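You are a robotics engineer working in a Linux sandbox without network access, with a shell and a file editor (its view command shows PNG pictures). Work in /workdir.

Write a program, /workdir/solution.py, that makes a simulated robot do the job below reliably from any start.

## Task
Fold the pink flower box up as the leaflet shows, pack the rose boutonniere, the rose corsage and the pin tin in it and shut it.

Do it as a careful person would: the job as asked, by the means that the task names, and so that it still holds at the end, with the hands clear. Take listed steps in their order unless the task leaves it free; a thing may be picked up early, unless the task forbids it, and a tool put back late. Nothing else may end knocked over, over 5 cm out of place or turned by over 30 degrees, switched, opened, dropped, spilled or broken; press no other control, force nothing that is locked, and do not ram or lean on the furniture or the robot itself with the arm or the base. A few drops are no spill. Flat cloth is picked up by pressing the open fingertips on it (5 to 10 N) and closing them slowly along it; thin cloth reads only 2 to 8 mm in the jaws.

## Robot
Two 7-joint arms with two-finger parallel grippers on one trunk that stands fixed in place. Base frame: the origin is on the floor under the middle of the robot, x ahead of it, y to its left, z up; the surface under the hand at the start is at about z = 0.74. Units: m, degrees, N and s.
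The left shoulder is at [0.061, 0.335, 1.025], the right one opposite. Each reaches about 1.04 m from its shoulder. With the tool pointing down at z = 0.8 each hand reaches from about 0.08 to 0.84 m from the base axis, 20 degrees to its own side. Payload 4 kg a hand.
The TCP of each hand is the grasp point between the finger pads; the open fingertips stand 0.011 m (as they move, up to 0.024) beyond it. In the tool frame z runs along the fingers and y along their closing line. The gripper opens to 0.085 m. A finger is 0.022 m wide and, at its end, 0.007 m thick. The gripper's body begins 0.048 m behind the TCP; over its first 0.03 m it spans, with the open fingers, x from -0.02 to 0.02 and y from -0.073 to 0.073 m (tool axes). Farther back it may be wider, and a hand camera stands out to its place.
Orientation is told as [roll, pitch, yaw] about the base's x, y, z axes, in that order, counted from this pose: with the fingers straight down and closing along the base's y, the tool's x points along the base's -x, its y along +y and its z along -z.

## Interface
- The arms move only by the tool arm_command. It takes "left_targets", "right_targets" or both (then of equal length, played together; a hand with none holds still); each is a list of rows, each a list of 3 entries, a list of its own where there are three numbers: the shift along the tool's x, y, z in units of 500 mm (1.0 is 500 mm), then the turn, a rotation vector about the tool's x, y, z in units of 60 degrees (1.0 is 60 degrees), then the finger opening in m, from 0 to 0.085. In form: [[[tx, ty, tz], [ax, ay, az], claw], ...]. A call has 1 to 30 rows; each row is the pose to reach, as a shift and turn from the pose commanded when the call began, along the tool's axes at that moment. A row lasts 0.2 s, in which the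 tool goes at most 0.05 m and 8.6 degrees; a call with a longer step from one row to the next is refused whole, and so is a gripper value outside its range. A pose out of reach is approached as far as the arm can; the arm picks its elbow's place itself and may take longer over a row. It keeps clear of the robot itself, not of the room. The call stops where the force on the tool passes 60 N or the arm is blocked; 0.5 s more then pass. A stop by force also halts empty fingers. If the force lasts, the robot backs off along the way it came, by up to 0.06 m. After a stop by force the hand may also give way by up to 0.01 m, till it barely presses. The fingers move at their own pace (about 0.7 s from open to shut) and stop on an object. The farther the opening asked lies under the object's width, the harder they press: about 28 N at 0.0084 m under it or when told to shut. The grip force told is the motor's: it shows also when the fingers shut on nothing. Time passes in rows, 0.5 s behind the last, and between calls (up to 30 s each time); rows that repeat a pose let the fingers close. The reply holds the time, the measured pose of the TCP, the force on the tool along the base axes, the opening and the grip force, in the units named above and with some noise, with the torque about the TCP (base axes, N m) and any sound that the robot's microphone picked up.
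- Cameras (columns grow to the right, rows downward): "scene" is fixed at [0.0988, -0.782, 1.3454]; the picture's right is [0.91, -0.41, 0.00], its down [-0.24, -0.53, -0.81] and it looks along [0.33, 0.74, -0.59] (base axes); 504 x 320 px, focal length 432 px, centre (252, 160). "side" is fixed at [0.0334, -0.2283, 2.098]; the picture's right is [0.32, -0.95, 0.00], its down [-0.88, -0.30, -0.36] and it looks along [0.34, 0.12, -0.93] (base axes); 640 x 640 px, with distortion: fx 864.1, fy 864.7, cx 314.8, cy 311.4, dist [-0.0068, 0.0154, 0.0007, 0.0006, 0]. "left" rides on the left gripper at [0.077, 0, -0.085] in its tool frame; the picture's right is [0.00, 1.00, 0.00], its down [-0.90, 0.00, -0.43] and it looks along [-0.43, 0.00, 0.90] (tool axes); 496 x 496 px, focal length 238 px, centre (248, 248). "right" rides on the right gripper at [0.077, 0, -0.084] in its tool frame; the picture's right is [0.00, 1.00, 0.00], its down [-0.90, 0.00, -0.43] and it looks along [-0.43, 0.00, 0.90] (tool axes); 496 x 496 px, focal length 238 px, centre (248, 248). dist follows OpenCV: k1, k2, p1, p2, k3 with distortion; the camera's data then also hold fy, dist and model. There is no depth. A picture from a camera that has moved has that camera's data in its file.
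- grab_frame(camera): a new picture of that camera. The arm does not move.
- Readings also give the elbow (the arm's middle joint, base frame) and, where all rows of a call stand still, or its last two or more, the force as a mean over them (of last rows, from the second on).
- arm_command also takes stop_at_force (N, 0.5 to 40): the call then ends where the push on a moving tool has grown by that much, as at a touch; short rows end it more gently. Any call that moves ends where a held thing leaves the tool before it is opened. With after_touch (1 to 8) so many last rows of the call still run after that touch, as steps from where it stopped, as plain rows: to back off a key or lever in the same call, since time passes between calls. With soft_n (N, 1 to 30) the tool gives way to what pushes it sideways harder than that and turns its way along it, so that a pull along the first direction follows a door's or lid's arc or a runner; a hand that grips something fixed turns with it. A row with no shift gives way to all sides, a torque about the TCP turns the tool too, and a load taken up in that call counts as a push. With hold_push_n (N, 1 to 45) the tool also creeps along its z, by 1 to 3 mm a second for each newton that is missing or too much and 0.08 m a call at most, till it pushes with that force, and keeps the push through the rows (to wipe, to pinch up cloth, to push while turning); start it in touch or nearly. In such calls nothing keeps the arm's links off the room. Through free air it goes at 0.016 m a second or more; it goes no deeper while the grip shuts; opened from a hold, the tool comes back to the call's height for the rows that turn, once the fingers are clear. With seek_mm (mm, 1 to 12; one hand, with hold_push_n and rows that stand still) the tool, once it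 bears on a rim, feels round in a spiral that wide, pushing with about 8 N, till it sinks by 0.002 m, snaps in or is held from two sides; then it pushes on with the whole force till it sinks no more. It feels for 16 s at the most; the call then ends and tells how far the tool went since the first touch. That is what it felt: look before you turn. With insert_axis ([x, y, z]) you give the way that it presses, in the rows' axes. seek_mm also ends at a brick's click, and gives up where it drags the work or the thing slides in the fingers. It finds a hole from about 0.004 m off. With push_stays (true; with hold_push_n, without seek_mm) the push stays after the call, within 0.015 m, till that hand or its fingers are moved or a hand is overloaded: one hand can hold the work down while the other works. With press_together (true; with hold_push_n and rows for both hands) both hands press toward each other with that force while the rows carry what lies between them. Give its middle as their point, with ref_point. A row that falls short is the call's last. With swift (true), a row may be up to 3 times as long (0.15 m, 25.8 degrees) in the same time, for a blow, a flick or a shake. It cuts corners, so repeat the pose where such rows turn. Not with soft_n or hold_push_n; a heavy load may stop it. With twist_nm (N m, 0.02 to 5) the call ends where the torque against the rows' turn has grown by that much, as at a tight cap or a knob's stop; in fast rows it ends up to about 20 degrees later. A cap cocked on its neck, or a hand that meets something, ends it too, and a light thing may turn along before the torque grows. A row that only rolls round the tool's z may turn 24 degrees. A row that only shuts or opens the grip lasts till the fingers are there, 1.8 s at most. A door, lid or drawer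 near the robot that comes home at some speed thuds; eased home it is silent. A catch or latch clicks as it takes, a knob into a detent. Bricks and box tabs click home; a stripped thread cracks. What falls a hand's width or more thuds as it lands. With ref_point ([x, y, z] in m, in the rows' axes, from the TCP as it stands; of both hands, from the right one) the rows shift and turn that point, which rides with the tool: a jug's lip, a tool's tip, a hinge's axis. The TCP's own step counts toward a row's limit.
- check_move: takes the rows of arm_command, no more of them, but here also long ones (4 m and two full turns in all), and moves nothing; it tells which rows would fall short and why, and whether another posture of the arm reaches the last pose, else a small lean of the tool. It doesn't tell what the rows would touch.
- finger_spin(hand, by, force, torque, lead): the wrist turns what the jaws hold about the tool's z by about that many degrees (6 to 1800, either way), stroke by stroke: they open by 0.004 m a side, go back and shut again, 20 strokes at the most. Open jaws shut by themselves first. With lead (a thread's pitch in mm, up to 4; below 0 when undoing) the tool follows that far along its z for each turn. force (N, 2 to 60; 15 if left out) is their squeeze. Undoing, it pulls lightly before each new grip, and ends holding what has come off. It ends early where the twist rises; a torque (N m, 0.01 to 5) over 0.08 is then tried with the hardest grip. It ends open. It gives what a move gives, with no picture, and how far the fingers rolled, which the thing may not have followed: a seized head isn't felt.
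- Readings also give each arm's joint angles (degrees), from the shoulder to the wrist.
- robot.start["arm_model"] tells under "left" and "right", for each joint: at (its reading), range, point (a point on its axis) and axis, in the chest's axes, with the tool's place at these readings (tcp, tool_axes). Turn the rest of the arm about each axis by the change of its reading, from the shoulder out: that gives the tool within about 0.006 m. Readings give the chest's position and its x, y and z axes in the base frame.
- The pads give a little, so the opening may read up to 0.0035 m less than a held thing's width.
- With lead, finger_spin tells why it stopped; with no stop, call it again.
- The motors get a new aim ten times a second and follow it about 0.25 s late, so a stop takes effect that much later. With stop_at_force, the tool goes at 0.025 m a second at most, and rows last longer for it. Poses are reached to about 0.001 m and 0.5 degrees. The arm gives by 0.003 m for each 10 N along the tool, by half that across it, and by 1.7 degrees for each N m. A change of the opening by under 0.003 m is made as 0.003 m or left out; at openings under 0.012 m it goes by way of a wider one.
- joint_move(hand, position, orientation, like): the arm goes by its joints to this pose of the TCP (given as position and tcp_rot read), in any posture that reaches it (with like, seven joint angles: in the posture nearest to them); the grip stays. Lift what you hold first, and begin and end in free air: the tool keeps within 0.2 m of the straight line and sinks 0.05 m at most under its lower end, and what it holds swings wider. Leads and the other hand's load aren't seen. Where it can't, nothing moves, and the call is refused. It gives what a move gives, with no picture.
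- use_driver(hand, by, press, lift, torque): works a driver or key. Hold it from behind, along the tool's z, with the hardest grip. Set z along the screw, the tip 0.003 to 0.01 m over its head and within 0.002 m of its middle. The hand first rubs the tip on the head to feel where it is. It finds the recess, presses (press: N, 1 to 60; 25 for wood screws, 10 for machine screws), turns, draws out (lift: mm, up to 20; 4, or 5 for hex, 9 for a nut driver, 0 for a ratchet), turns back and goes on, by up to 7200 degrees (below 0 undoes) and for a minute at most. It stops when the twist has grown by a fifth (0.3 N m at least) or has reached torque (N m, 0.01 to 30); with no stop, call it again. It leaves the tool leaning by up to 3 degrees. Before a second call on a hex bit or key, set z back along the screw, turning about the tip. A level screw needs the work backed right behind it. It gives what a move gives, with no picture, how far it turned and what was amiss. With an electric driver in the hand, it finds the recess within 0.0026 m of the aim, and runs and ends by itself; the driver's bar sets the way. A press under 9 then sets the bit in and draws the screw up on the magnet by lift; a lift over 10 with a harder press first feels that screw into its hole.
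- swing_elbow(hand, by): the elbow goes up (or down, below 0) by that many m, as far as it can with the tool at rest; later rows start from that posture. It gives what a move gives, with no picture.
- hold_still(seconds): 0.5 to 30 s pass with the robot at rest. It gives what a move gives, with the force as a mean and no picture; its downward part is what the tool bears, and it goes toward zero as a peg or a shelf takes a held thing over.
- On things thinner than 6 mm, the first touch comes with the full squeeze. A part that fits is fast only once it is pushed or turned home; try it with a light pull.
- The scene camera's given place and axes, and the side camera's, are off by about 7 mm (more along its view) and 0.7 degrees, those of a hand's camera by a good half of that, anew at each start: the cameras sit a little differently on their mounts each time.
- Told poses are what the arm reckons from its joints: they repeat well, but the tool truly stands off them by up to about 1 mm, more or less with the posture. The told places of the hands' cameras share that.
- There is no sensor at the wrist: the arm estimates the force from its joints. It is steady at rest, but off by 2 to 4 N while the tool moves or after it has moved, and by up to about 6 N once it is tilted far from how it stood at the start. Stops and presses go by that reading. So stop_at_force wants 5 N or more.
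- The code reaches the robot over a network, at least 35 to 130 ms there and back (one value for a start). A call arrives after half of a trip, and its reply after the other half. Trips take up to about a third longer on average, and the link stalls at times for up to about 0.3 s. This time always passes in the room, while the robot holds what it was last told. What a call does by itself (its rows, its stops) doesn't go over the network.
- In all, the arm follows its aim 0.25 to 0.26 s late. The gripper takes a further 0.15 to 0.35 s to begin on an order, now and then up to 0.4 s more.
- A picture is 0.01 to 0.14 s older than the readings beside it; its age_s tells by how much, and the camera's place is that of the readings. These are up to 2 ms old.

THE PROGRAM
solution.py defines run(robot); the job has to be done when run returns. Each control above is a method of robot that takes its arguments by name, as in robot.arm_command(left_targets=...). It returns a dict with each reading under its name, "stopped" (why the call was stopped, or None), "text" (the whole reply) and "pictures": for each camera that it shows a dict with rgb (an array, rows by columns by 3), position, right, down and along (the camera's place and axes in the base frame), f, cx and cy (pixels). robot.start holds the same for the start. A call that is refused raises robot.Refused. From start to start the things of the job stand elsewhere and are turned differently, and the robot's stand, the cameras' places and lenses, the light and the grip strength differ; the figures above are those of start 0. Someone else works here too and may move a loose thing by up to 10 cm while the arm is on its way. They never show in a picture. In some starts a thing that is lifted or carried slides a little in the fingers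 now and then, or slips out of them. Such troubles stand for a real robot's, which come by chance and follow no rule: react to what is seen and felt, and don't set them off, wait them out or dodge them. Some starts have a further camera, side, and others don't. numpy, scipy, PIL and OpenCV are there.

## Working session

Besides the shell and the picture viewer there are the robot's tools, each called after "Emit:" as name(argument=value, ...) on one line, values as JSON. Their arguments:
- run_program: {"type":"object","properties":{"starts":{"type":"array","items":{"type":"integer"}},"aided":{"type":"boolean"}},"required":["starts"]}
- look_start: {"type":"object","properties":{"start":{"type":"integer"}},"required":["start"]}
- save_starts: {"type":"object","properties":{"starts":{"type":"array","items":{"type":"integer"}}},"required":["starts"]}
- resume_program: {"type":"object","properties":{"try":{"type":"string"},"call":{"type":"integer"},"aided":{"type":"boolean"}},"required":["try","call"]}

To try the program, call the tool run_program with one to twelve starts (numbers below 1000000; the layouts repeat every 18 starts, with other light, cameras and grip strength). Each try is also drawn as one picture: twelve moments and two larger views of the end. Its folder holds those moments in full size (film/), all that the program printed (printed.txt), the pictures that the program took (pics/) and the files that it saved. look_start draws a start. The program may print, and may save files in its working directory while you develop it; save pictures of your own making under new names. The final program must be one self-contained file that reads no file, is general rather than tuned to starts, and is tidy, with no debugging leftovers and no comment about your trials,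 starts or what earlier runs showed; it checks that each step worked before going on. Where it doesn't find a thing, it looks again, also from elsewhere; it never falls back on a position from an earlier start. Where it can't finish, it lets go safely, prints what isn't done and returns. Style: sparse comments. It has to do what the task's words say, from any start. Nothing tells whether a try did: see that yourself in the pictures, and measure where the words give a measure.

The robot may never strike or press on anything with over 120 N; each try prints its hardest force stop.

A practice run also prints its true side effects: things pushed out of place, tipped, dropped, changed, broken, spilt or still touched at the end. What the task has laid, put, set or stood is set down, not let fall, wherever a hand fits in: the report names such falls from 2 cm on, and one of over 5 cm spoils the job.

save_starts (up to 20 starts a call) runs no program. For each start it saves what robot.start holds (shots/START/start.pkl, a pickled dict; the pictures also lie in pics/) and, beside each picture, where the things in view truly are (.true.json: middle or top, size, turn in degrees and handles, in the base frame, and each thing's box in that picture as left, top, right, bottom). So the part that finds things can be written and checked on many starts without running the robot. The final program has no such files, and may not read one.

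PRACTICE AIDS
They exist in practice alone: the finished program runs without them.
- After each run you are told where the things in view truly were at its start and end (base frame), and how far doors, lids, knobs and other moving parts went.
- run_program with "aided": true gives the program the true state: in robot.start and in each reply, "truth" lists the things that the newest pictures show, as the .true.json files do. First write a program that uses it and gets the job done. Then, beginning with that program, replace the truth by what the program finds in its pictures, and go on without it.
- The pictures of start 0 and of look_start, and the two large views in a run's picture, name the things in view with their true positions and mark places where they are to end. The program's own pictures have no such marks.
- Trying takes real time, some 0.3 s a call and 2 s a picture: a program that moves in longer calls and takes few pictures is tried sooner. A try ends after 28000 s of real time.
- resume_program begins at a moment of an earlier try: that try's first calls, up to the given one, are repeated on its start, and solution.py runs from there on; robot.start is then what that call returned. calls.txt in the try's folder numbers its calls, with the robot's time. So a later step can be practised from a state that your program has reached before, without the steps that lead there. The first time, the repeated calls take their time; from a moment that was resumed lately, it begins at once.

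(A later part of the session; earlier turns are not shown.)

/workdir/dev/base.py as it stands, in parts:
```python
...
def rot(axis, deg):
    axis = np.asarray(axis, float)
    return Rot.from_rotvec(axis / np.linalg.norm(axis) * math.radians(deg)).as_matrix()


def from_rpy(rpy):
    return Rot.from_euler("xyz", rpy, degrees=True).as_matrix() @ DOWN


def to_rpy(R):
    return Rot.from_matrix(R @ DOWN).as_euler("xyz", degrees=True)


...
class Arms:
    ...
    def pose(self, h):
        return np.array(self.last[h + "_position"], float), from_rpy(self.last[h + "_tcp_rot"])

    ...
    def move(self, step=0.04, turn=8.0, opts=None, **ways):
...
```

Emit:
run_program(starts=[0], aided=true)

```text
start 0: the program ran to its end; ended at 21 s after 12 calls; force stops 0; side effects: none; picture: runs/002_start0/film.png
truly, at the start (base frame, m): pink flower box middle [0.463, -0.114, 0.741], turned -14.0 degrees; rose boutonniere middle [0.449, -0.391, 0.753], turned 7.0 degrees; pink flower box inside top [0.464, -0.113, 0.743], turned -14.0 degrees; rose corsage middle [0.588, 0.284, 0.755], turned 21.0 degrees; pin tin middle [0.357, -0.377, 0.75], turned -62.0 degrees; pink flower box left lid wing middle [0.414, 0.124, 0.741], turned to 0.0 degrees (shut 90.0, open 0.0); pink flower box lid middle [0.515, 0.096, 0.741], turned to 0.0 degrees (shut 90.0, open 0.0); pink flower box left back ear middle [0.377, 0.018, 0.741], turned to 0.0 degrees (shut 90.0, open 0.0); pink flower box back wall middle [0.49, -0.007, 0.741], turned to -0.0 degrees (shut 90.0, open 0.0); pink flower box lid flap middle [0.539, 0.194, 0.741], turned to 0.0 degrees (shut 90.0, open 0.0); pink flower box right lid wing middle [0.617, 0.074, 0.741], turned to 0.0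 degrees (shut 90.0, open 0.0); pink flower box inner wall middle [0.421, -0.284, 0.741], turned to -0.0 degrees (shut 90.0, open 0.0); pink flower box wall top middle [0.429, -0.253, 0.741], turned to -0.0 degrees (shut 90.0, open 0.0); pink flower box right back ear middle [0.601, -0.037, 0.741], turned to 0.0 degrees (shut 90.0, open 0.0); pink flower box front wall middle [0.437, -0.222, 0.741], turned to -0.0 degrees (shut 90.0, open 0.0); pink flower box left side middle [0.351, -0.086, 0.741], turned to -0.0 degrees (shut 90.0, open 0.0)
truly, at the end (base frame, m): pink flower box middle [0.463, -0.114, 0.741], turned -14.0 degrees; rose boutonniere middle [0.449, -0.391, 0.753], turned 7.0 degrees; pink flower box inside top [0.464, -0.113, 0.743], turned -14.0 degrees; rose corsage middle [0.588, 0.284, 0.755], turned 21.0 degrees; pin tin middle [0.357, -0.377, 0.75], turned -62.0 degrees; pink flower box right side middle [0.575, -0.142, 0.741], turned to -0.0 degrees (shut 90.0, open 0.0); pink flower box right back ear middle [0.601, -0.037, 0.741], turned to 0.0 degrees (shut 90.0, open 0.0); pink flower box back wall middle [0.49, -0.007, 0.741], turned to -0.0 degrees (shut 90.0, open 0.0); pink flower box right front ear middle [0.55, -0.246, 0.741], turned to -0.0 degrees (shut 90.0, open 0.0); pink flower box front wall middle [0.437, -0.222, 0.741], turned to -0.0 degrees (shut 90.0, open 0.0); pink flower box wall top middle [0.429, -0.253, 0.741], turned to -0.0 degrees (shut 90.0, open 0.0); pink flower box left side middle [0.351, -0.086, 0.741], turned to -0.0 degrees (shut 90.0, open 0.0); pink flower box right lid wing middle [0.617, 0.074, 0.741], turned to 0.0 degrees (shut 90.0, open 0.0); pink flower box lid middle [0.515, 0.096, 0.741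], turned to 0.0 degrees (shut 90.0, open 0.0); pink flower box left back ear middle [0.377, 0.018, 0.741], turned to 0.0 degrees (shut 90.0, open 0.0); pink flower box inner wall middle [0.421, -0.284, 0.741], turned to -0.0 degrees (shut 90.0, open 0.0)
truly, parts that move: pink flower box left lid wing turns from 90 (shut) to 0 (open) degrees: 0 at the start, 0 to 0 on the way, 0 at the end; pink flower box lid turns from 90 (shut) to 0 (open) degrees: 0 at the start, 0 to 0 on the way, 0 at the end; pink flower box left back ear turns from 90 (shut) to 0 (open) degrees: 0 at the start, 0 to 0 on the way, 0 at the end; pink flower box back wall turns from 90 (shut) to 0 (open) degrees: -0 at the start, -0 to -0 on the way, -0 at the end; pink flower box lid flap turns from 90 (shut) to 0 (open) degrees: 0 at the start, 0 to 0 on the way, 0 at the end; pink flower box right lid wing turns from 90 (shut) to 0 (open) degrees: 0 at the start, 0 to 0 on the way, 0 at the end; pink flower box inner wall turns from 90 (shut) to 0 (open) degrees: -0 at the start, -0 to -0 on the way, -0 at the end; pink flower box wall top turns from 90 (shut) to 0 (open) degrees: -0 at the start, -0 to -0 on the way, -0 at the end
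p_force: 0.1
right_joint angles: [166.4, -46.0, 114.2, 98.8, 72.4, 58.7, 101.9]
right_elbow: [0.353, -0.386, 1.3221]
left joints allow a turn about the tool's z of: [40.0, -360.0]
right joints allow a turn about the tool's z of: [280.0, -70.0]
chest position: [0.0002, 0.0001, 1.0249]
chest axes: [[1.0, 0.0, 0.0], [0.0, 1.0, 0.0], [0.0, 0.0, 1.0]] dict_keys(['stopped', 'text', 't', 'left_position', 'left_tcp_rot', 'left_wrist_force', 'left_torque', 'left_finger_gap', 'left_grasp_force', 'left_joint angles', 'left_elbow', 'right_position', 'right_tcp_rot', 'right_wrist_force', 'right_torque', 'right_finger_gap', 'right_grasp_force', 'right_joint angles', 'right_elbow', "left joints allow a turn about the tool's z of", "right joints allow a turn about the tool's z of", 'chest position', 'chest axes', 'truth', 'pictures']) []
t: 9.1
left_position: [0.4008, 0.4494, 1.0502]
left_tcp_rot: [0.0, 0.0, 0.1]
left_wrist_force: [0.5, 0.0, 0.1]
left_torque: [-0.13, 0.12, -0.14]
left_finger_gap: 0.0853
left_grasp_force: 0.0
left_joint angles: [-73.9, 22.4, -75.5, 95.7, 22.0, 79.3, 175.1]
left_elbow: [0.093, 0.482, 1.4161]
right_position: [0.6798, -0.1196, 0.8401]
right_tcp_rot: [-0.1, -24.9, 0.2]
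right_wrist_force: [0.3, 0.9, 1.2]
right_torque: [-0.15, 0.13, -0.18]
right_finger_gap: 0.0853
right_grasp_force: 0.0
right_joint angles: [170.7, -58.6, 121.1, 87.7, 80.3, 55.6, 105.6]
right_elbow: [0.4141, -0.373, 1.248]
right joints allow a turn about the tool's z of: [280.0, -70.0]
chest position: [0.0002, 0.0001, 1.0249]
chest axes: [[1.0, 0.0, 0.0], [0.0, 1.0, 0.0], [0.0, 0.0, 1.0]]
t: 13.1
left_position: [0.4008, 0.4494, 1.0502]
left_tcp_rot: [0.0, 0.0, 0.1]
left_wrist_force: [0.5, 0.1, 0.1]
left_torque: [-0.16, 0.1, -0.12]
left_finger_gap: 0.0853
left_grasp_force: 0.0
left_joint angles: [-73.9, 22.4, -75.5, 95.7, 22.0, 79.3, 175.1]
left_elbow: [0.093, 0.482, 1.4161]
right_position: [0.6727, -0.0453, 0.8403]
right_tcp_rot: [0.1, -24.8, -0.4]
right_wrist_force: [-0.4, 0.3, 1.3]
right_torque: [-0.11, 0.02, -0.15]
right_finger_gap: 0.0853
right_grasp_force: 0.1
right_joint angles: [175.4, -76.8, 94.4, 81.3, 100.6, 82.1, 101.6]
right_elbow: [0.468, -0.351, 1.127]
right hand out of reach, approached as far as the arm can: row 3 (row 3: joint 1 at its end (1 is at the shoulder); short by 0.039 m and 0.0 degrees)
right joints allow a turn about the tool's z of: [270.0, -70.0]
chest position: [0.0002, 0.0001, 1.0249]
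chest axes: [[1.0, 0.0, 0.0], [0.0, 1.0, 0.0], [0.0, 0.0, 1.0]]
```

```bash
cd /workdir/runs/002_start0; ls . pics; cat calls.txt; python3 -c "
from PIL import Image
W=Image.new('RGB',(1488,992))
for i,n in enumerate(['leaf1','leaf2','leaf3','blank1','blank2','blank3']):
    W.paste(Image.open(n+'.png'),((i%3)*496,(i//3)*496))
W.save('/tmp/a.png')"
```

```text
.:
blank1.png
blank2.png
blank3.png
calls.txt
film
film.png
leaf1.png
leaf2.png
leaf3.png
pics
printed.txt
solution.py

pics:
000_left.json
000_left.png
000_right.json
000_right.png
000_scene.json
000_scene.png
000_side.json
000_side.png
002_right.json
002_right.png
005_right.json
005_right.png
007_right.json
007_right.png
010_right.json
010_right.png
012_right.json
012_right.png
015_right.json
015_right.png
1 3.8 s arm_command
2 3.9 s grab_frame
3 9.1 s arm_command
4 9.1 s grab_frame
5 13.1 s arm_command
6 13.1 s grab_frame
7 15.2 s arm_command
8 15.3 s grab_frame
9 17.5 s arm_command
10 17.6 s grab_frame
11 20.6 s arm_command
12 20.7 s grab_frame
```

View /tmp/a.png

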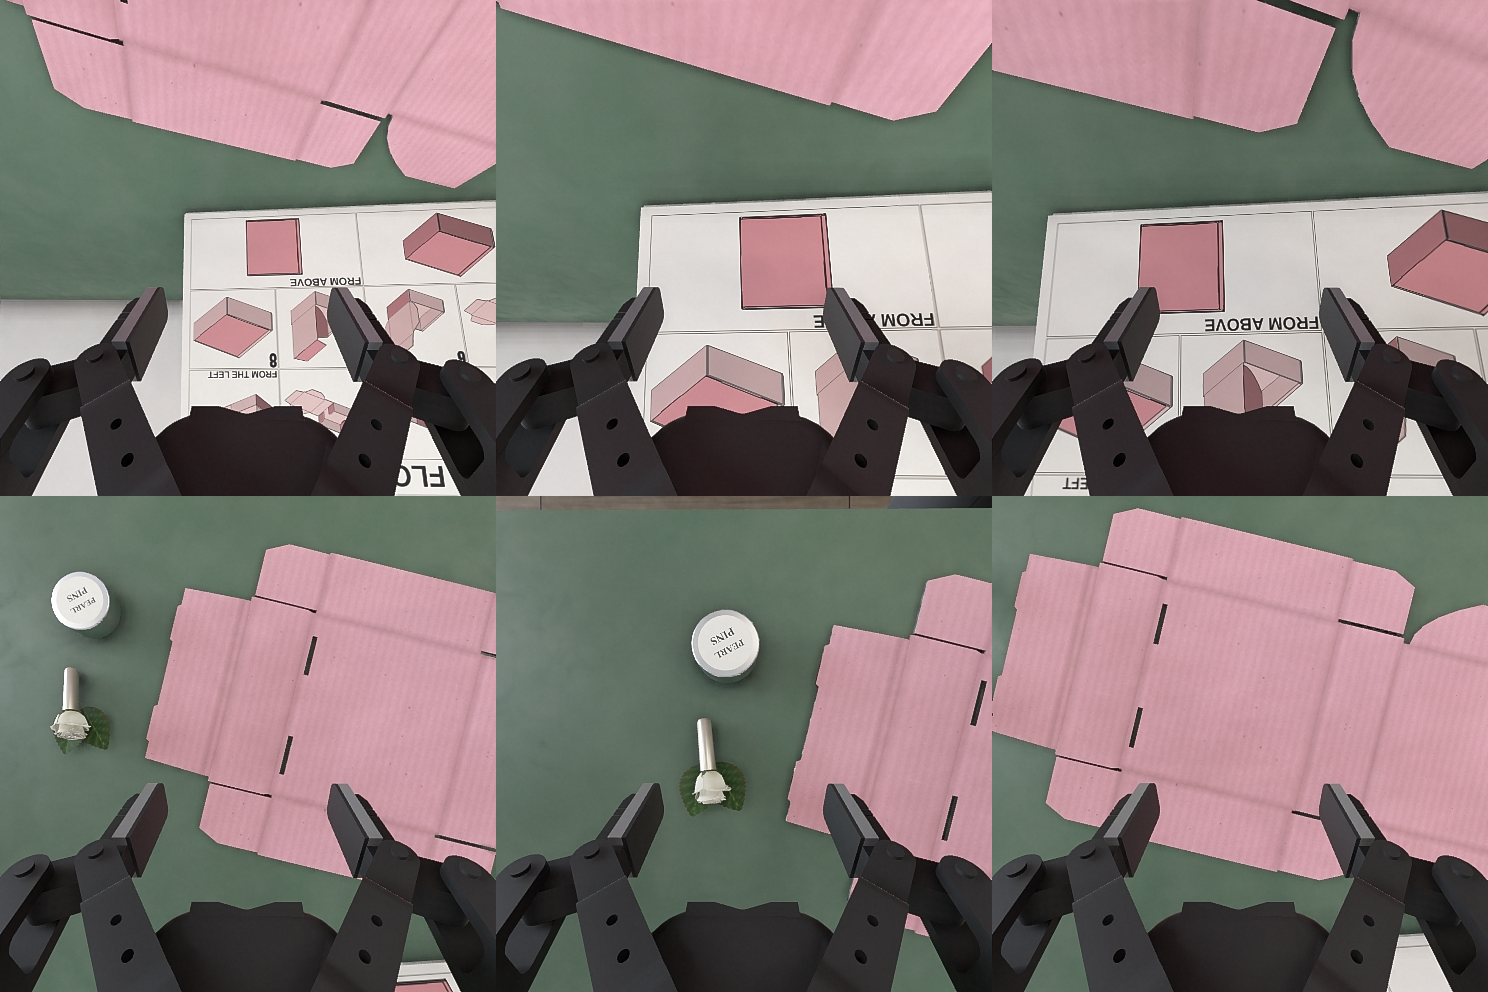

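```bash
cd /workdir; python3 - <<'EOF'
import pickle, numpy as np
d=pickle.load(open('/workdir/shots/0/start.pkl','rb'))
p=d['pictures']['side']
for z in [0.85,0.9,0.95,1.0]:
  P=[]
  for u,v in [(207,23),(473,83)]:
    r=p['along']+p['right']*(u-p['cx'])/p['f']+p['down']*(v-p['cy'])/p['f']
    P.append(p['position']+r*(z-p['position'][2])/r[2])
  print(P,np.linalg.norm(P[0]-P[1]))
EOF
cat > dev/t1.py <<'EOF'
def run(robot):
    A = Arms(robot)
    from PIL import Image
    def snap(c, name):
        r = robot.grab_frame(camera=c)
        Image.fromarray(r['pictures'][c]['rgb'][::-1, ::-1]).save(name + '.png')
    r = A.move(right=[([0.4, -0.45, 1.05], from_rpy([0, 0, 0]))], left=[([0.6, 0.08, 1.0], from_rpy([0, -50, 0]))])
    k = 0
    for x, y, z in [(0.70, 0.10, 0.99), (0.71, -0.06, 0.99), (0.66, -0.08, 0.93), (0.65, 0.09, 0.93)]:
        r = A.move(left=[([x, y, z], from_rpy([0, -45, 0]))])
        print(r['left_position'], r['stopped'])
        snap('left', 'leaf%d' % k); k += 1
EOF
cat dev/base.py dev/t1.py > solution.py
```

```text
[array([0.94102135, 0.28411021, 0.85      ]), array([ 0.9711177 , -0.19519172,  0.85      ])] 0.4802459042522126
[array([0.90465832, 0.26358095, 0.9       ]), array([ 0.93354888, -0.19651817,  0.9       ])] 0.46100528308826183
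[array([0.86829528, 0.2430517 , 0.95      ]), array([ 0.89598006, -0.19784463,  0.95      ])] 0.44176466192431096
[array([0.83193225, 0.22252244, 1.        ]), array([ 0.85841125, -0.19917108,  1.        ])] 0.4225240407603601
```

Emit:
run_program(starts=[0])

```text
start 0: the program ran to its end; ended at 9 s after 9 calls; force stops 0; side effects: none; picture: runs/003_start0/film.png
truly, at the start (base frame, m): pink flower box middle [0.463, -0.114, 0.741], turned -14.0 degrees; rose boutonniere middle [0.449, -0.391, 0.753], turned 7.0 degrees; pink flower box inside top [0.464, -0.113, 0.743], turned -14.0 degrees; rose corsage middle [0.588, 0.284, 0.755], turned 21.0 degrees; pin tin middle [0.357, -0.377, 0.75], turned -62.0 degrees; pink flower box left lid wing middle [0.414, 0.124, 0.741], turned to 0.0 degrees (shut 90.0, open 0.0); pink flower box lid middle [0.515, 0.096, 0.741], turned to 0.0 degrees (shut 90.0, open 0.0); pink flower box left back ear middle [0.377, 0.018, 0.741], turned to 0.0 degrees (shut 90.0, open 0.0); pink flower box back wall middle [0.49, -0.007, 0.741], turned to -0.0 degrees (shut 90.0, open 0.0); pink flower box lid flap middle [0.539, 0.194, 0.741], turned to 0.0 degrees (shut 90.0, open 0.0); pink flower box right lid wing middle [0.617, 0.074, 0.741], turned to 0.0 degrees (shut 90.0, open 0.0); pink flower box inner wall middle [0.421, -0.284, 0.741], turned to -0.0 degrees (shut 90.0, open 0.0); pink flower box wall top middle [0.429, -0.253, 0.741], turned to -0.0 degrees (shut 90.0, open 0.0); pink flower box right back ear middle [0.601, -0.037, 0.741], turned to 0.0 degrees (shut 90.0, open 0.0); pink flower box front wall middle [0.437, -0.222, 0.741], turned to -0.0 degrees (shut 90.0, open 0.0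); pink flower box left side middle [0.351, -0.086, 0.741], turned to -0.0 degrees (shut 90.0, open 0.0)
truly, at the end (base frame, m): pink flower box middle [0.463, -0.114, 0.741], turned -14.0 degrees; rose boutonniere middle [0.449, -0.391, 0.753], turned 7.0 degrees; pink flower box inside top [0.464, -0.113, 0.743], turned -14.0 degrees; rose corsage middle [0.588, 0.284, 0.755], turned 21.0 degrees; pin tin middle [0.357, -0.377, 0.75], turned -62.0 degrees; flower box leaflet middle [0.778, 0.015, 0.873], turned -86.0 degrees; pink flower box right lid wing middle [0.617, 0.074, 0.741], turned to 0.0 degrees (shut 90.0, open 0.0); pink flower box lid middle [0.515, 0.096, 0.741], turned to 0.0 degrees (shut 90.0, open 0.0); pink flower box right back ear middle [0.601, -0.037, 0.741], turned to 0.0 degrees (shut 90.0, open 0.0); pink flower box lid flap middle [0.539, 0.194, 0.741], turned to 0.0 degrees (shut 90.0, open 0.0); pink flower box back wall middle [0.49, -0.007, 0.741], turned to -0.0 degrees (shut 90.0, open 0.0); pink flower box left lid wing middle [0.414, 0.124, 0.741], turned to 0.0 degrees (shut 90.0, open 0.0); pink flower box right side middle [0.575, -0.142, 0.741], turned to -0.0 degrees (shut 90.0, open 0.0); pink flower box left back ear middle [0.377, 0.018, 0.741], turned to 0.0 degrees (shut 90.0, open 0.0); pink flower box inner wall middle [0.421, -0.284, 0.741], turned to -0.0 degrees (shut 90.0, open 0.0); pink flower box wall top middle [0.429, -0.253, 0.741], turned to -0.0 degrees (shut 90.0, open 0.0)
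truly, parts that move: pink flower box left lid wing turns from 90 (shut) to 0 (open) degrees: 0 at the start, 0 to 0 on the way, 0 at the end; pink flower box lid turns from 90 (shut) to 0 (open) degrees: 0 at the start, 0 to 0 on the way, 0 at the end; pink flower box left back ear turns from 90 (shut) to 0 (open) degrees: 0 at the start, 0 to 0 on the way, 0 at the end; pink flower box back wall turns from 90 (shut) to 0 (open) degrees: -0 at the start, -0 to -0 on the way, -0 at the end; pink flower box lid flap turns from 90 (shut) to 0 (open) degrees: 0 at the start, 0 to 0 on the way, 0 at the end; pink flower box right lid wing turns from 90 (shut) to 0 (open) degrees: 0 at the start, 0 to 0 on the way, 0 at the end; pink flower box inner wall turns from 90 (shut) to 0 (open) degrees: -0 at the start, -0 to -0 on the way, -0 at the end; pink flower box wall top turns from 90 (shut) to 0 (open) degrees: -0 at the start, -0 to -0 on the way, -0 at the end
[0.7006, 0.1, 0.9901] None
[0.7106, -0.0598, 0.9887] None
[0.6598, -0.0801, 0.9295] None
[0.6495, 0.0901, 0.9303] None
```

```bash
cd /workdir/runs/003_start0; python3 -c "
from PIL import Image
W=Image.new('RGB',(1600,1200))
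for i,n in enumerate(['leaf0','leaf1','leaf3','leaf2']):
    W.paste(Image.open(n+'.png').crop((0,124,496,496)).resize((800,600),Image.LANCZOS),((i%2)*800,(i//2)*600))
W.save('/tmp/a.png')"
```

```text
(no output)
```

View /tmp/a.png

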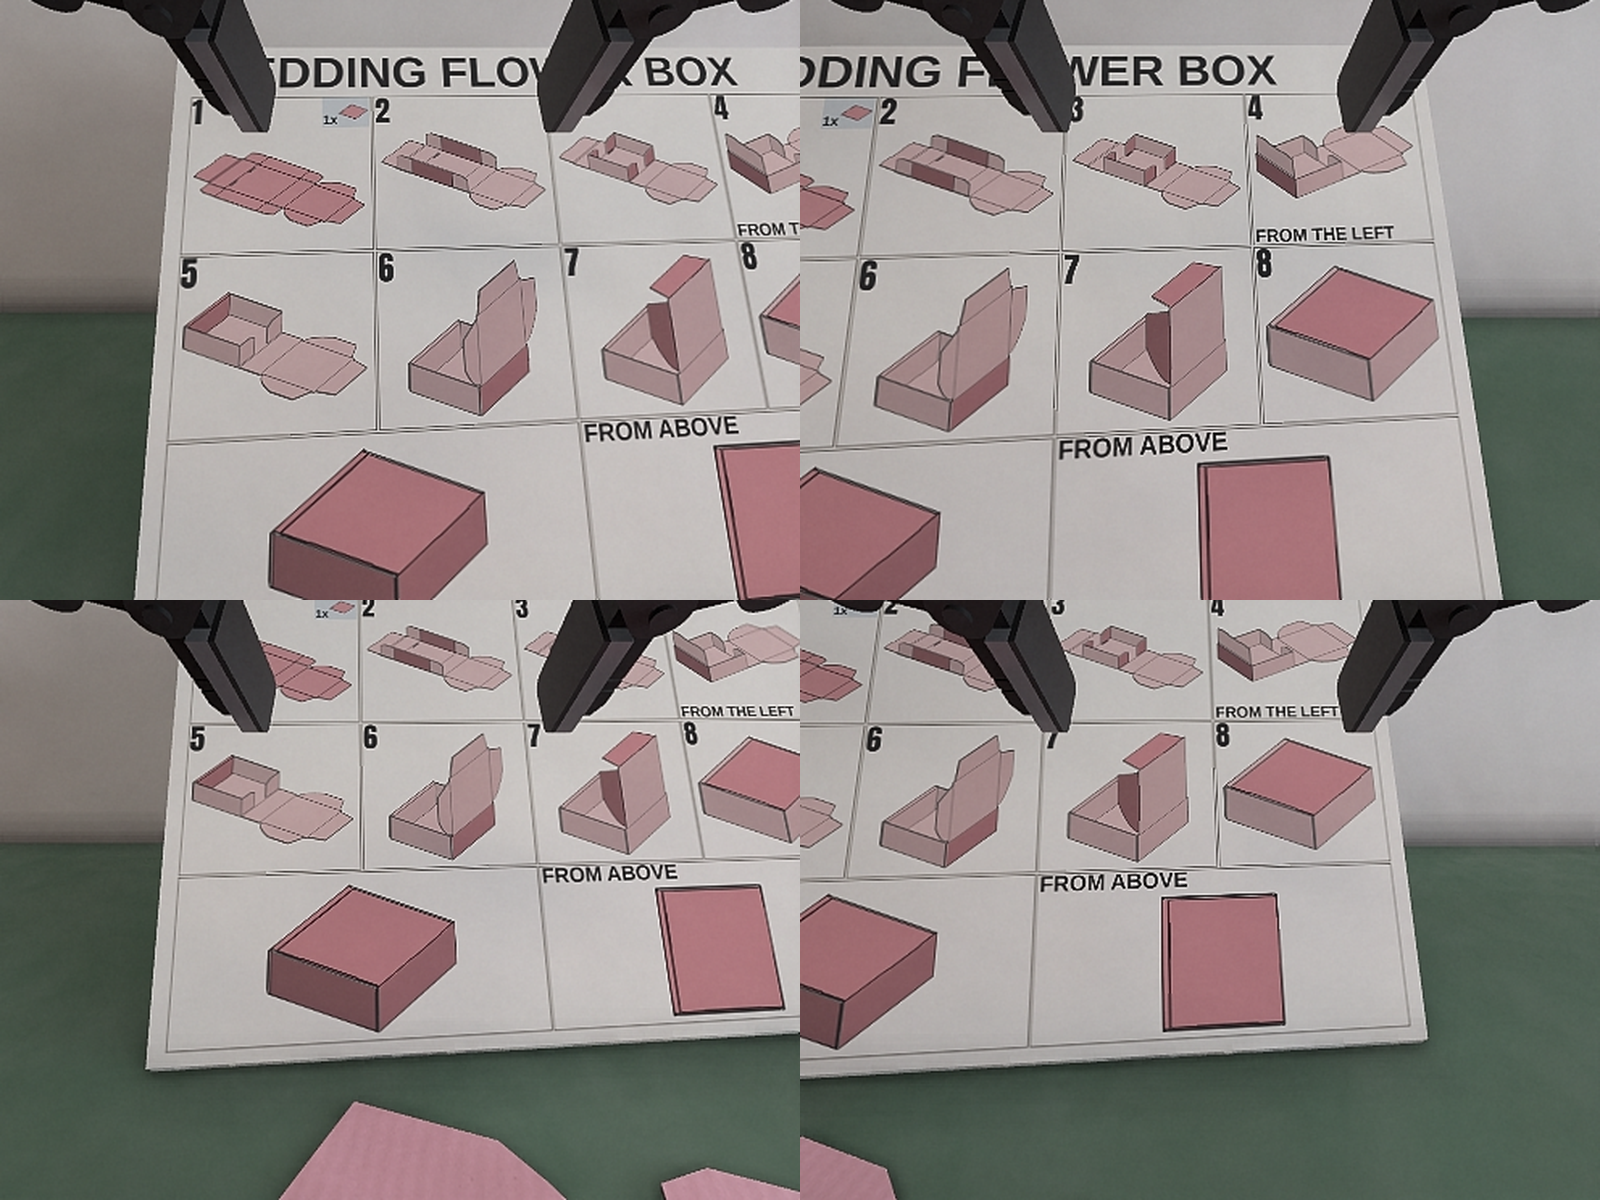

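```bash
cd /workdir; cat > dev/geo.py <<'EOF'
import json,glob,pickle,numpy as np,cv2
from PIL import Image
from collections import defaultdict
acc=defaultdict(list)
poses={}
for s in range(18):
    T={}
    for f in glob.glob(f'shots/{s}/pics/*.true.json'):
        for t in json.load(open(f))['things']: T[t['name']]=t
    c=np.array(T['pink flower box']['centre'])
    far=[T[n]['centre'] for n in ['pink flower box lid flap','pink flower box lid'] if n in T][0]
    Y=(np.array(far)-c)[:2]; Y/=np.linalg.norm(Y); X=np.array([Y[1],-Y[0]])
    poses[s]=(c,X,Y)
    for n,t in T.items():
        if 'pivot' in t:
            for k in ('pivot','centre'):
                d=np.array(t[k])-c; acc[n,k].append([d[:2]@X,d[:2]@Y,t[k][2]])
            for h in t.get('handles',[]):
                d=np.array(h)-c; acc[n,'h'].append([d[:2]@X,d[:2]@Y,h[2]])
        if 'leaflet' in n: print(s,t)
for k in sorted(acc): print(k,len(acc[k]),np.round(np.mean(acc[k],0)*1000,1))
for s in range(18):
    d=pickle.load(open(f'shots/{s}/start.pkl','rb'))
    print(s,d['left_position'],d['right_position'],d['left_joint angles'],d['right_joint angles'],d['chest position'],list(d['pictures']), d['pictures']['left']['rgb'].shape, d['pictures']['left']['f'])
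EOF
python3 dev/geo.py
```

```text
4 {'name': 'flower box leaflet', 'centre': [0.719, 0.076, 0.873], 'size': [0.42, 0.193, 0.265], 'yaw': -93.0, 'tilt': 0, 'foot_top_z': [0.74, 1.005], 'box': [96, 268, 381, 487]}
5 {'name': 'flower box leaflet', 'centre': [0.75, 0.205, 0.873], 'size': [0.42, 0.193, 0.265], 'yaw': -102.0, 'tilt': 0, 'foot_top_z': [0.74, 1.005], 'box': [44, 256, 331, 462]}
7 {'name': 'flower box leaflet', 'centre': [0.761, -0.109, 0.873], 'size': [0.42, 0.193, 0.265], 'yaw': -107.0, 'tilt': 0, 'foot_top_z': [0.74, 1.005], 'box': [0, 238, 267, 496]}
8 {'name': 'flower box leaflet', 'centre': [0.691, 0.012, 0.873], 'size': [0.42, 0.193, 0.265], 'yaw': -81.0, 'tilt': 0, 'foot_top_z': [0.74, 1.005], 'box': [0, 225, 342, 496]}
('pink flower box back wall', 'centre') 15 [-1.000e-01  1.108e+02  7.410e+02]
('pink flower box back wall', 'pivot') 15 [  0.   81.7 741. ]
('pink flower box front wall', 'centre') 9 [ 1.000e-01 -1.108e+02  7.410e+02]
('pink flower box front wall', 'pivot') 9 [ 1.00e-01 -8.14e+01  7.41e+02]
('pink flower box inner wall', 'centre') 16 [ 3.000e-01 -1.749e+02  7.410e+02]
('pink flower box inner wall', 'h') 16 [ 1.000e-01 -1.955e+02  7.410e+02]
('pink flower box inner wall', 'pivot') 16 [ 1.000e-01 -1.462e+02  7.410e+02]
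('pink flower box left back ear', 'centre') 14 [-115.4  107.7  741. ]
('pink flower box left back ear', 'h') 14 [-104.1  130.2  741. ]
('pink flower box left back ear', 'pivot') 14 [-116.1   78.3  741. ]
('pink flower box left front ear', 'centre') 10 [-115.5 -107.6  741. ]
('pink flower box left front ear', 'h') 10 [-103.9 -130.1  741. ]
('pink flower box left front ear', 'pivot') 10 [-116.1  -78.1  741. ]
('pink flower box left lid wing', 'centre') 17 [-104.5  219.7  741. ]
('pink flower box left lid wing', 'h') 17 [-124.1  234.1  741. ]
('pink flower box left lid wing', 'pivot') 17 [-82.1 216.5 741. ]
('pink flower box left side', 'centre') 12 [-1.157e+02  2.000e-01  7.410e+02]
('pink flower box left side', 'pivot') 12 [-8.64e+01 -1.00e-01  7.41e+02]
('pink flower box lid', 'centre') 18 [ -0.  216.4 741. ]
('pink flower box lid', 'pivot') 18 [  0.  139.8 741. ]
('pink flower box lid flap', 'centre') 15 [ -0.  317.2 741. ]
('pink flower box lid flap', 'h') 15 [1.000e-01 3.348e+02 7.410e+02]
('pink flower box lid flap', 'pivot') 15 [  0.  292.7 741. ]
('pink flower box right back ear', 'centre') 14 [115.4 107.7 741. ]
('pink flower box right back ear', 'h') 14 [111.3 130.3 741. ]
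('pink flower box right back ear', 'pivot') 14 [116.3  78.5 741. ]
('pink flower box right front ear', 'centre') 10 [ 115.4 -107.6  741. ]
('pink flower box right front ear', 'h') 10 [ 111.1 -130.   741. ]
('pink flower box right front ear', 'pivot') 10 [116.2 -78.1 741. ]
('pink flower box right lid wing', 'centre') 15 [104.4 219.8 741. ]
('pink flower box right lid wing', 'h') 15 [124. 234. 741.]
('pink flower box right lid wing', 'pivot') 15 [ 82.1 216.4 741. ]
('pink flower box right side', 'centre') 13 [1.158e+02 2.000e-01 7.410e+02]
('pink flower box right side', 'pivot') 13 [8.65e+01 2.00e-01 7.41e+02]
('pink flower box wall top', 'centre') 16 [   0.  -143.1  741. ]
('pink flower box wall top', 'pivot') 16 [ 1.000e-01 -1.395e+02  7.410e+02]
0 [0.4508, 0.0887, 1.0354] [0.4353, -0.3251, 1.0814] [14.1, 23.8, -26.6, 81.0, 10.6, 77.7, 138.9] [122.0, -36.5, 81.2, 91.8, 36.1, 93.7, 139.7] [0.0002, 0.0001, 1.0249] ['scene', 'right', 'left', 'side'] (496, 496, 3) 238.4
1 [0.4808, 0.2537, 1.0245] [0.4309, -0.1601, 1.0819] [-17.1, 22.0, -39.0, 88.5, 14.1, 74.4, 156.2] [-7.4, 18.2, -44.4, 83.5, 12.7, 83.4, 143.1] [0.0, 0.0, 1.0248] ['scene', 'right', 'left', 'side'] (496, 496, 3) 238.4
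2 [0.5146, 0.1744, 1.0307] [0.4809, -0.2538, 1.0607] [-2.5, 28.5, -35.1, 77.1, 16.2, 79.4, 147.6] [-33.0, 33.3, -74.6, 82.9, 32.0, 87.5, 139.7] [0.0001, -0.0001, 1.0247] ['scene', 'right', 'left', 'side'] (496, 496, 3) 238.4
3 [0.5258, 0.1358, 0.9867] [0.4651, -0.3729, 1.0518] [5.2, 32.5, -29.6, 77.7, 16.0, 74.0, 144.6] [43.8, 24.7, 74.4, 91.0, -24.0, 82.5, -147.7] [-0.0001, -0.0001, 1.0248] ['scene', 'right', 'left', 'side'] (496, 496, 3) 238.4
4 [0.454, 0.0708, 1.0573] [0.4448, -0.39, 1.0366] [22.2, 23.6, -17.2, 75.6, 6.8, 81.8, 141.0] [36.2, 17.0, 59.8, 96.1, -15.2, 75.6, -153.6] [-0.0001, 0.0001, 1.0247] ['scene', 'right', 'left', 'side'] (496, 496, 3) 238.4
5 [0.466, 0.2803, 1.0787] [0.509, -0.1904, 1.0417] [-36.1, 25.2, -65.9, 83.5, 23.0, 85.9, 150.6] [-12.7, 30.7, -50.9, 77.5, 23.6, 82.6, 142.9] [0.0001, -0.0, 1.025] ['scene', 'right', 'left', 'side'] (496, 496, 3) 238.4
6 [0.376, 0.0156, 0.9937] [0.4994, -0.3348, 0.9927] [50.2, 21.2, 7.8, 90.1, -3.0, 68.9, 138.0] [27.9, 23.4, 41.4, 92.4, -16.1, 70.4, -163.4] [0.0, 0.0001, 1.0248] ['scene', 'right', 'left', 'side'] (496, 496, 3) 238.4
7 [0.5364, 0.086, 1.0075] [0.4903, -0.3225, 1.0355] [10.7, 36.3, -31.6, 67.8, 18.3, 80.7, 139.9] [-41.0, 33.0, -70.3, 86.0, 31.2, 82.7, 149.7] [-0.0001, 0.0, 1.0247] ['scene', 'right', 'left', 'side'] (496, 496, 3) 238.4
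8 [0.523, 0.1474, 0.9806] [0.485, -0.2453, 1.0529] [0.1, 33.3, -36.2, 79.8, 19.8, 73.2, 142.4] [-31.0, 34.1, -73.5, 82.9, 32.5, 86.8, 138.6] [-0.0002, -0.0, 1.0247] ['scene', 'right', 'left', 'side'] (496, 496, 3) 238.4
9 [0.376, -0.0082, 1.0114] [0.4602, -0.5965, 1.0251] [44.1, 22.9, -3.9, 84.2, 1.6, 73.0, 131.8] [-15.3, 25.7, 29.2, 79.7, -12.5, 77.7, -135.3] [0.0, 0.0001, 1.0249] ['scene', 'right', 'left', 'side'] (496, 496, 3) 238.4
10 [0.376, -0.0101, 1.0241] [0.4981, -0.5621, 0.9979] [44.4, 22.6, -3.9, 82.2, 1.5, 75.3, 131.6] [-6.0, 30.0, 36.4, 80.2, -17.8, 75.6, -136.9] [-0.0001, -0.0001, 1.0245] ['scene', 'right', 'left', 'side'] (496, 496, 3) 238.4
11 [0.5274, 0.1263, 0.9874] [0.4563, -0.2955, 1.0771] [4.2, 34.1, -33.8, 76.3, 18.8, 75.2, 141.7] [-44.2, 32.3, -82.7, 85.6, 32.0, 89.9, 142.7] [0.0, -0.0, 1.0248] ['scene', 'right', 'left', 'side'] (496, 496, 3) 238.4
12 [0.4417, 0.1276, 1.0602] [0.4755, -0.2636, 1.0715] [6.8, 19.7, -30.1, 82.7, 9.9, 80.2, 142.9] [-35.2, 32.1, -75.4, 82.5, 30.9, 88.7, 141.6] [-0.0, -0.0, 1.0248] ['scene', 'right', 'left', 'side'] (496, 496, 3) 238.4
13 [0.5378, 0.0786, 1.0087] [0.4837, -0.3677, 1.0497] [15.5, 35.4, -23.3, 66.8, 13.4, 80.3, 142.8] [34.5, 22.1, 57.9, 87.7, -18.9, 80.6, -155.3] [0.0001, -0.0, 1.0246] ['scene', 'right', 'left', 'side'] (496, 496, 3) 238.4
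14 [0.5368, 0.082, 0.9776] [0.4696, -0.274, 1.0258] [12.6, 37.0, -27.7, 71.2, 16.8, 75.8, 140.4] [-39.2, 38.2, -82.3, 90.4, 38.0, 84.9, 135.0] [0.0, -0.0001, 1.025] ['scene', 'right', 'left', 'side'] (496, 496, 3) 238.4
15 [0.5182, 0.1632, 1.0188] [0.5056, -0.3713, 1.0417] [3.4, 28.3, -26.9, 77.5, 12.7, 77.1, 149.6] [30.0, 24.9, 54.1, 84.8, -20.2, 80.6, -155.2] [0.0002, 0.0, 1.0247] ['scene', 'right', 'left', 'side'] (496, 496, 3) 238.4
16 [0.5045, 0.4016, 0.9827] [0.4494, -0.0964, 1.0684] [17.8, 25.3, 40.1, 91.4, -17.0, 69.6, -154.5] [14.5, 21.8, -24.7, 77.4, 9.0, 82.7, 141.3] [-0.0001, -0.0, 1.0248] ['scene', 'right', 'left', 'side'] (496, 496, 3) 238.4
17 [0.4306, 0.162, 1.072] [0.5074, -0.1947, 0.9969] [-0.6, 16.3, -33.4, 85.4, 9.0, 81.1, 146.8] [-13.8, 32.4, -50.5, 84.0, 25.3, 75.4, 141.3] [0.0001, 0.0002, 1.0248] ['scene', 'right', 'left', 'side'] (496, 496, 3) 238.4
```

```bash
cd /workdir; cat > dev/rect.py <<'EOF'
import json,numpy as np,cv2,math,sys
from PIL import Image
def load(path):
    p={k:(np.array(v) if isinstance(v,list) else v) for k,v in json.load(open(path+'.json')).items()}
    p['rgb']=np.array(Image.open(path+'.png').convert('RGB'))
    return p
def project(p,P):
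    d=P-p['position']; z=d@p['along']
    return p['cx']+p['f']*(d@p['right'])/z, p['cy']+p['f']*(d@p['down'])/z
def rectify(p,c,yaw,xr,yr,res,z=0.743):
    X=np.array([math.cos(yaw),math.sin(yaw),0]);Y=np.array([-X[1],X[0],0])
    xs=np.arange(xr[0],xr[1],res); ys=np.arange(yr[0],yr[1],res)
    P=np.array([c[0],c[1],z])+xs[:,None,None]*X+ys[None,:,None]*Y
    u,v=project(p,P)
    return cv2.remap(p['rgb'],u.astype('f4'),v.astype('f4'),cv2.INTER_CUBIC)
if __name__=='__main__':
    ims=[]
    for path in ['runs/002_start0/pics/015_right','shots/0/pics/000_left']:
        im=rectify(load(path),(0.4633,-0.1142),math.radians(-13.9),(-0.16,0.16),(-0.22,0.36),0.0004)
        for y in range(-220,360,20):
            u=int((y+220)/0.4); cv2.line(im,(u,0),(u,800),(0,0,255) if y%100==0 else (130,130,255),1); cv2.putText(im,str(y),(u+2,12),0,0.4,(255,255,0))
        for x in range(-160,160,20):
            v=int((x+160)/0.4); cv2.line(im,(0,v),(1450,v),(0,0,255) if x%100==0 else (130,130,255),1); cv2.putText(im,str(x),(2,v-2),0,0.4,(255,255,0))
        ims.append(im)
    Image.fromarray(np.vstack(ims)).save('/tmp/a.png')
EOF
python3 dev/rect.py
```

```text
(no output)
```

View /tmp/a.png

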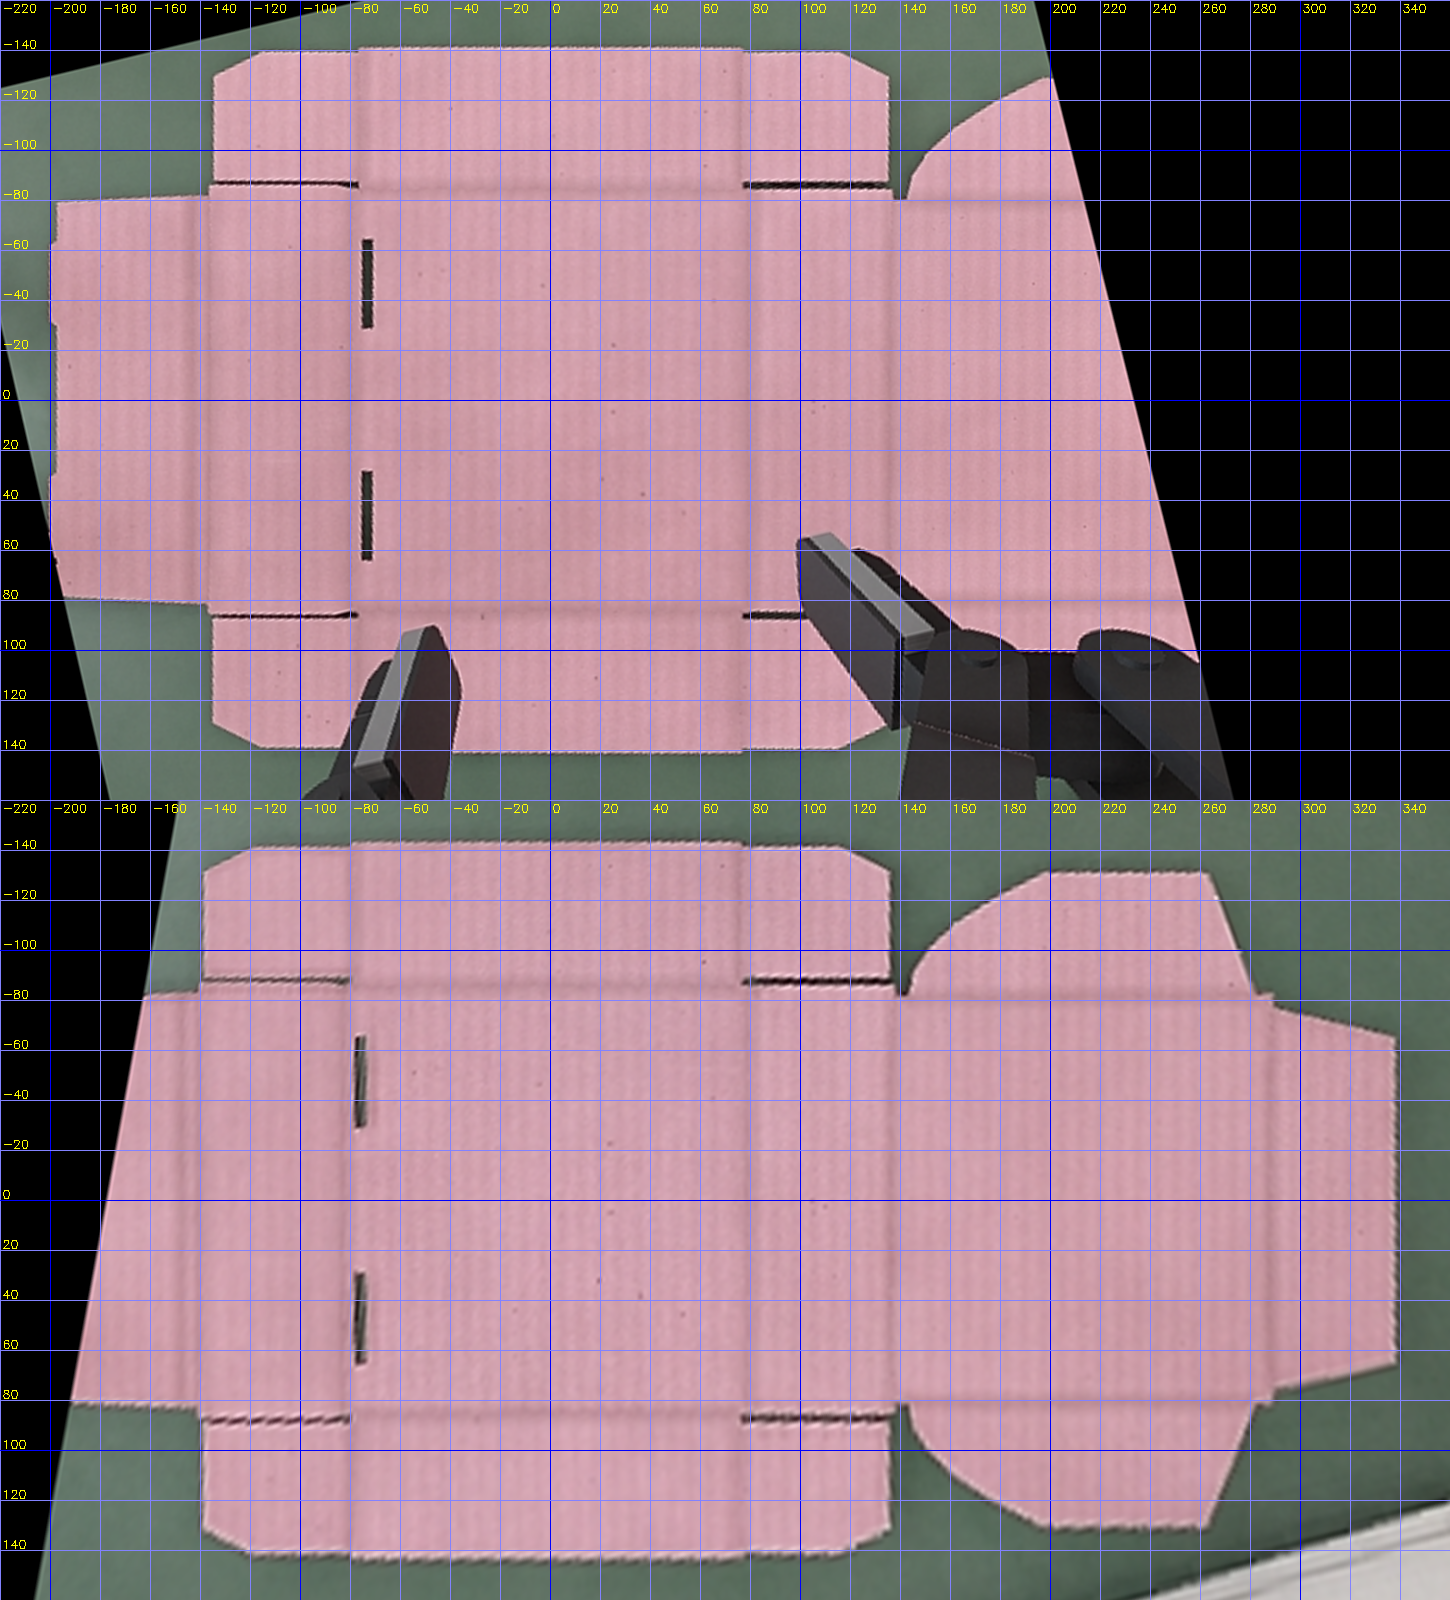

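```bash
cd /workdir; cat > dev/kin.py <<'EOF'


class Chain:
    """An arm's kinematics, from the model that the robot tells."""

    def __init__(self, start, hand):
        m = start["arm_model"][hand]
        C, c = np.array(start["chest axes"]).T, np.array(start["chest position"])
        self.at = np.array(m["at"], float)
        self.range = np.array(m["range"], float)
        self.point = np.array(m["point"]) @ C.T + c
        self.axis = np.array(m["axis"]) @ C.T
        self.axis /= np.linalg.norm(self.axis, axis=1)[:, None]
        self.tcp = C @ np.array(m["tcp"]) + c
        self.R = from_rpy(start[hand + "_tcp_rot"])
        self.side = 1 if hand == "left" else -1

    def forward(self, q):
        turns = Rot.from_rotvec(self.axis * np.radians(q - self.at)[:, None]).as_matrix()
        R, t = np.eye(3), np.zeros(3)
        points, axes = np.empty((7, 3)), np.empty((7, 3))
        for i in range(7):
            points[i], axes[i] = R @ self.point[i] + t, R @ self.axis[i]
            t = t + R @ (self.point[i] - turns[i] @ self.point[i])
            R = R @ turns[i]
        return R @ self.tcp + t, R @ self.R, points, axes

    def solve(self, p, R, seed, rest=None, rounds=60):
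        q = np.array(seed, float)
        for _ in range(rounds):
            fp, fR, points, axes = self.forward(q)
            e = np.r_[p - fp, 0.3 * Rot.from_matrix(R @ fR.T).as_rotvec()]
            J = np.vstack([np.cross(axes, fp - points).T, 0.3 * axes.T])
            inv = J.T @ np.linalg.inv(J @ J.T + 1e-4 * np.eye(6))
            d = inv @ e
            if rest is not None:
                d += (np.eye(7) - inv @ J) @ (np.radians(rest - q) * [0, 0, 0.5, 0, 0, 0, 0])
            if np.linalg.norm(e) < 3e-4 and np.abs(d).max() < 3e-3:
                break
            q += np.degrees(d * min(1, 0.5 / np.abs(d).max()))
        q = (q + 180) % 360 - 180
        return q, float(np.linalg.norm(e))

    def posture(self, p, R, swivel=0.0):
        wrist = p - 0.31 * R[:, 2] - self.point[1]
        best = None
        for q5, q7 in ((0, 90), (0, -90), (60, 0), (-60, 0)):
            seed = np.array([-self.side * math.degrees(math.atan2(wrist[1], wrist[0])), 25, swivel, 85, q5, 70, q7], float)
            q, e = self.solve(p, R, seed, rest=seed)
            if e < 2e-3:
                return q
        return None


def tip_length(gap):
    return 0.011 + math.sqrt(0.05715 ** 2 - (gap / 2 - 0.0052) ** 2) - 0.0433


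def aim(along, camera):
    z = np.asarray(along, float) / np.linalg.norm(along)
    x = np.asarray(camera, float) - z * (z @ camera)
    x /= np.linalg.norm(x)
    return np.column_stack([x, np.cross(z, x), z])
EOF
cat > dev/exp.py <<'EOF'


class X(Arms):
    def __init__(self, robot, start0=None):
        super().__init__(robot)
        self.chain = {h: Chain(robot.start if 'arm_model' in robot.start else start0, h) for h in ('left', 'right')} if ('arm_model' in robot.start or start0) else None
        self.T = {}
        self.note(robot.start)

    def note(self, r):
        for t in r.get('truth', []):
            self.T[t['name'].replace('pink flower box ', '')] = t

    def setbox(self, c, yaw, s=1):
        self.c = np.array([c[0], c[1], 0.74]); self.M = rot([0, 0, 1], yaw) @ np.diag([s, 1, 1])

    def P(self, x, y, z):
        return self.c + self.M @ np.array([x, y, z]) / 1000

    def ori(self, along, cam):
        return aim(self.M @ np.array(along, float), self.M @ np.array(cam, float))

    def at(self, tip, R, gap=0.0):
        return (self.P(*tip) - R[:, 2] * tip_length(gap), R, gap)

    def tip(self, h):
        p, R = self.pose(h)
        return np.round(self.M.T @ (p + R[:, 2] * tip_length(self.claw[h]) - self.c) * 1000, 1)

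    def jump(self, h, pose, swivel=0):
        q = self.chain[h].posture(pose[0], pose[1], swivel)
        self.last = self.robot.joint_move(hand=h, position=pose[0].tolist(), orientation=to_rpy(pose[1]).tolist(), like=q.tolist())
        self.cmd[h] = pose[:2]
        print('jump', h, np.round(q), self.last[h + '_joint angles'], self.last['stopped'])

    def say(self, tag, hands=('left', 'right')):
        r = self.last
        extra = [l for l in r['text'].split('\n') if not l.startswith(('t:', 'left_', 'right_', 'chest')) and 'joints allow' not in l]
        print(tag, 't', r['t'], *['%s tip %s F %s gap %.1f' % (h[0], self.tip(h), np.round(self.M.T @ np.array(r[h + '_wrist_force']), 1), r[h + '_finger_gap'] * 1000) for h in hands], r['stopped'] or '', *extra)

    def angles(self, cam='side', name=None):
        r = self.robot.grab_frame(camera=cam)
        seen = {t['name'].replace('pink flower box ', ''): t for t in r.get('truth', [])}
        self.note(r)
        print('   ', {n: t['now'] for n, t in seen.items() if 'now' in t and abs(t['now']) > 0.5}, [(t['centre'], t['yaw'], t['tilt']) for n, t in seen.items() if n == 'pink flower box'])
        return r
EOF
cat > dev/t2.py <<'EOF'


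def run(robot):
    A = X(robot)
    A.setbox((0.4633, -0.1142), -13.9)
    H = A.ori([0, -0.5, -0.866], [0, 1, 0])
    W = A.ori([0, 0, -1], [-1, 0, 0])
    A.move(left=[(*A.cmd['left'], 0)], right=[(*A.cmd['right'], 0)])
    A.jump('left', A.at((10, 45, 120), H))
    A.jump('right', A.at((-162, -20, 120), A.ori([0, 0, -1], [1, 0, 0]) if 0 else W))
    A.move(left=[A.at((10, 45, 20), H)], right=[A.at((-162, -20, 15), W)]); A.say('pre')
    A.move(left=[A.at((10, 45, -5), H)], step=0.002, opts=dict(stop_at_force=10)); A.say('hold')
    A.move(right=[A.at((-162, -20, -8), W)], step=0.002, opts=dict(stop_at_force=5)); A.say('table')
    z = A.tip('right')[2]
    for dz in (0.5, 1.0, 1.5):
        A.move(right=[A.at((-162, -20, z + dz), W)] * 3); A.say('up')
    A.angles('right'); A.angles('left')
    z += 1.5
    for x in (-157, -156, -155, -154, -153):
        A.move(right=[A.at((x, -20, z), W)] * 3); A.say('in')
    A.angles('right')
    for th in (3, 6, 10, 15, 20, 30, 40):
        r = 58.4 - 2
        A.move(right=[A.at((-86.5 - r * math.cos(math.radians(th)) - 11, -20, z + r * math.sin(math.radians(th))), W)] * 2, step=0.004); A.say('lift %d' % th)
        A.angles('left')
EOF
cat dev/base.py dev/kin.py dev/exp.py dev/t2.py > solution.py
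```

```text
(no output)
```

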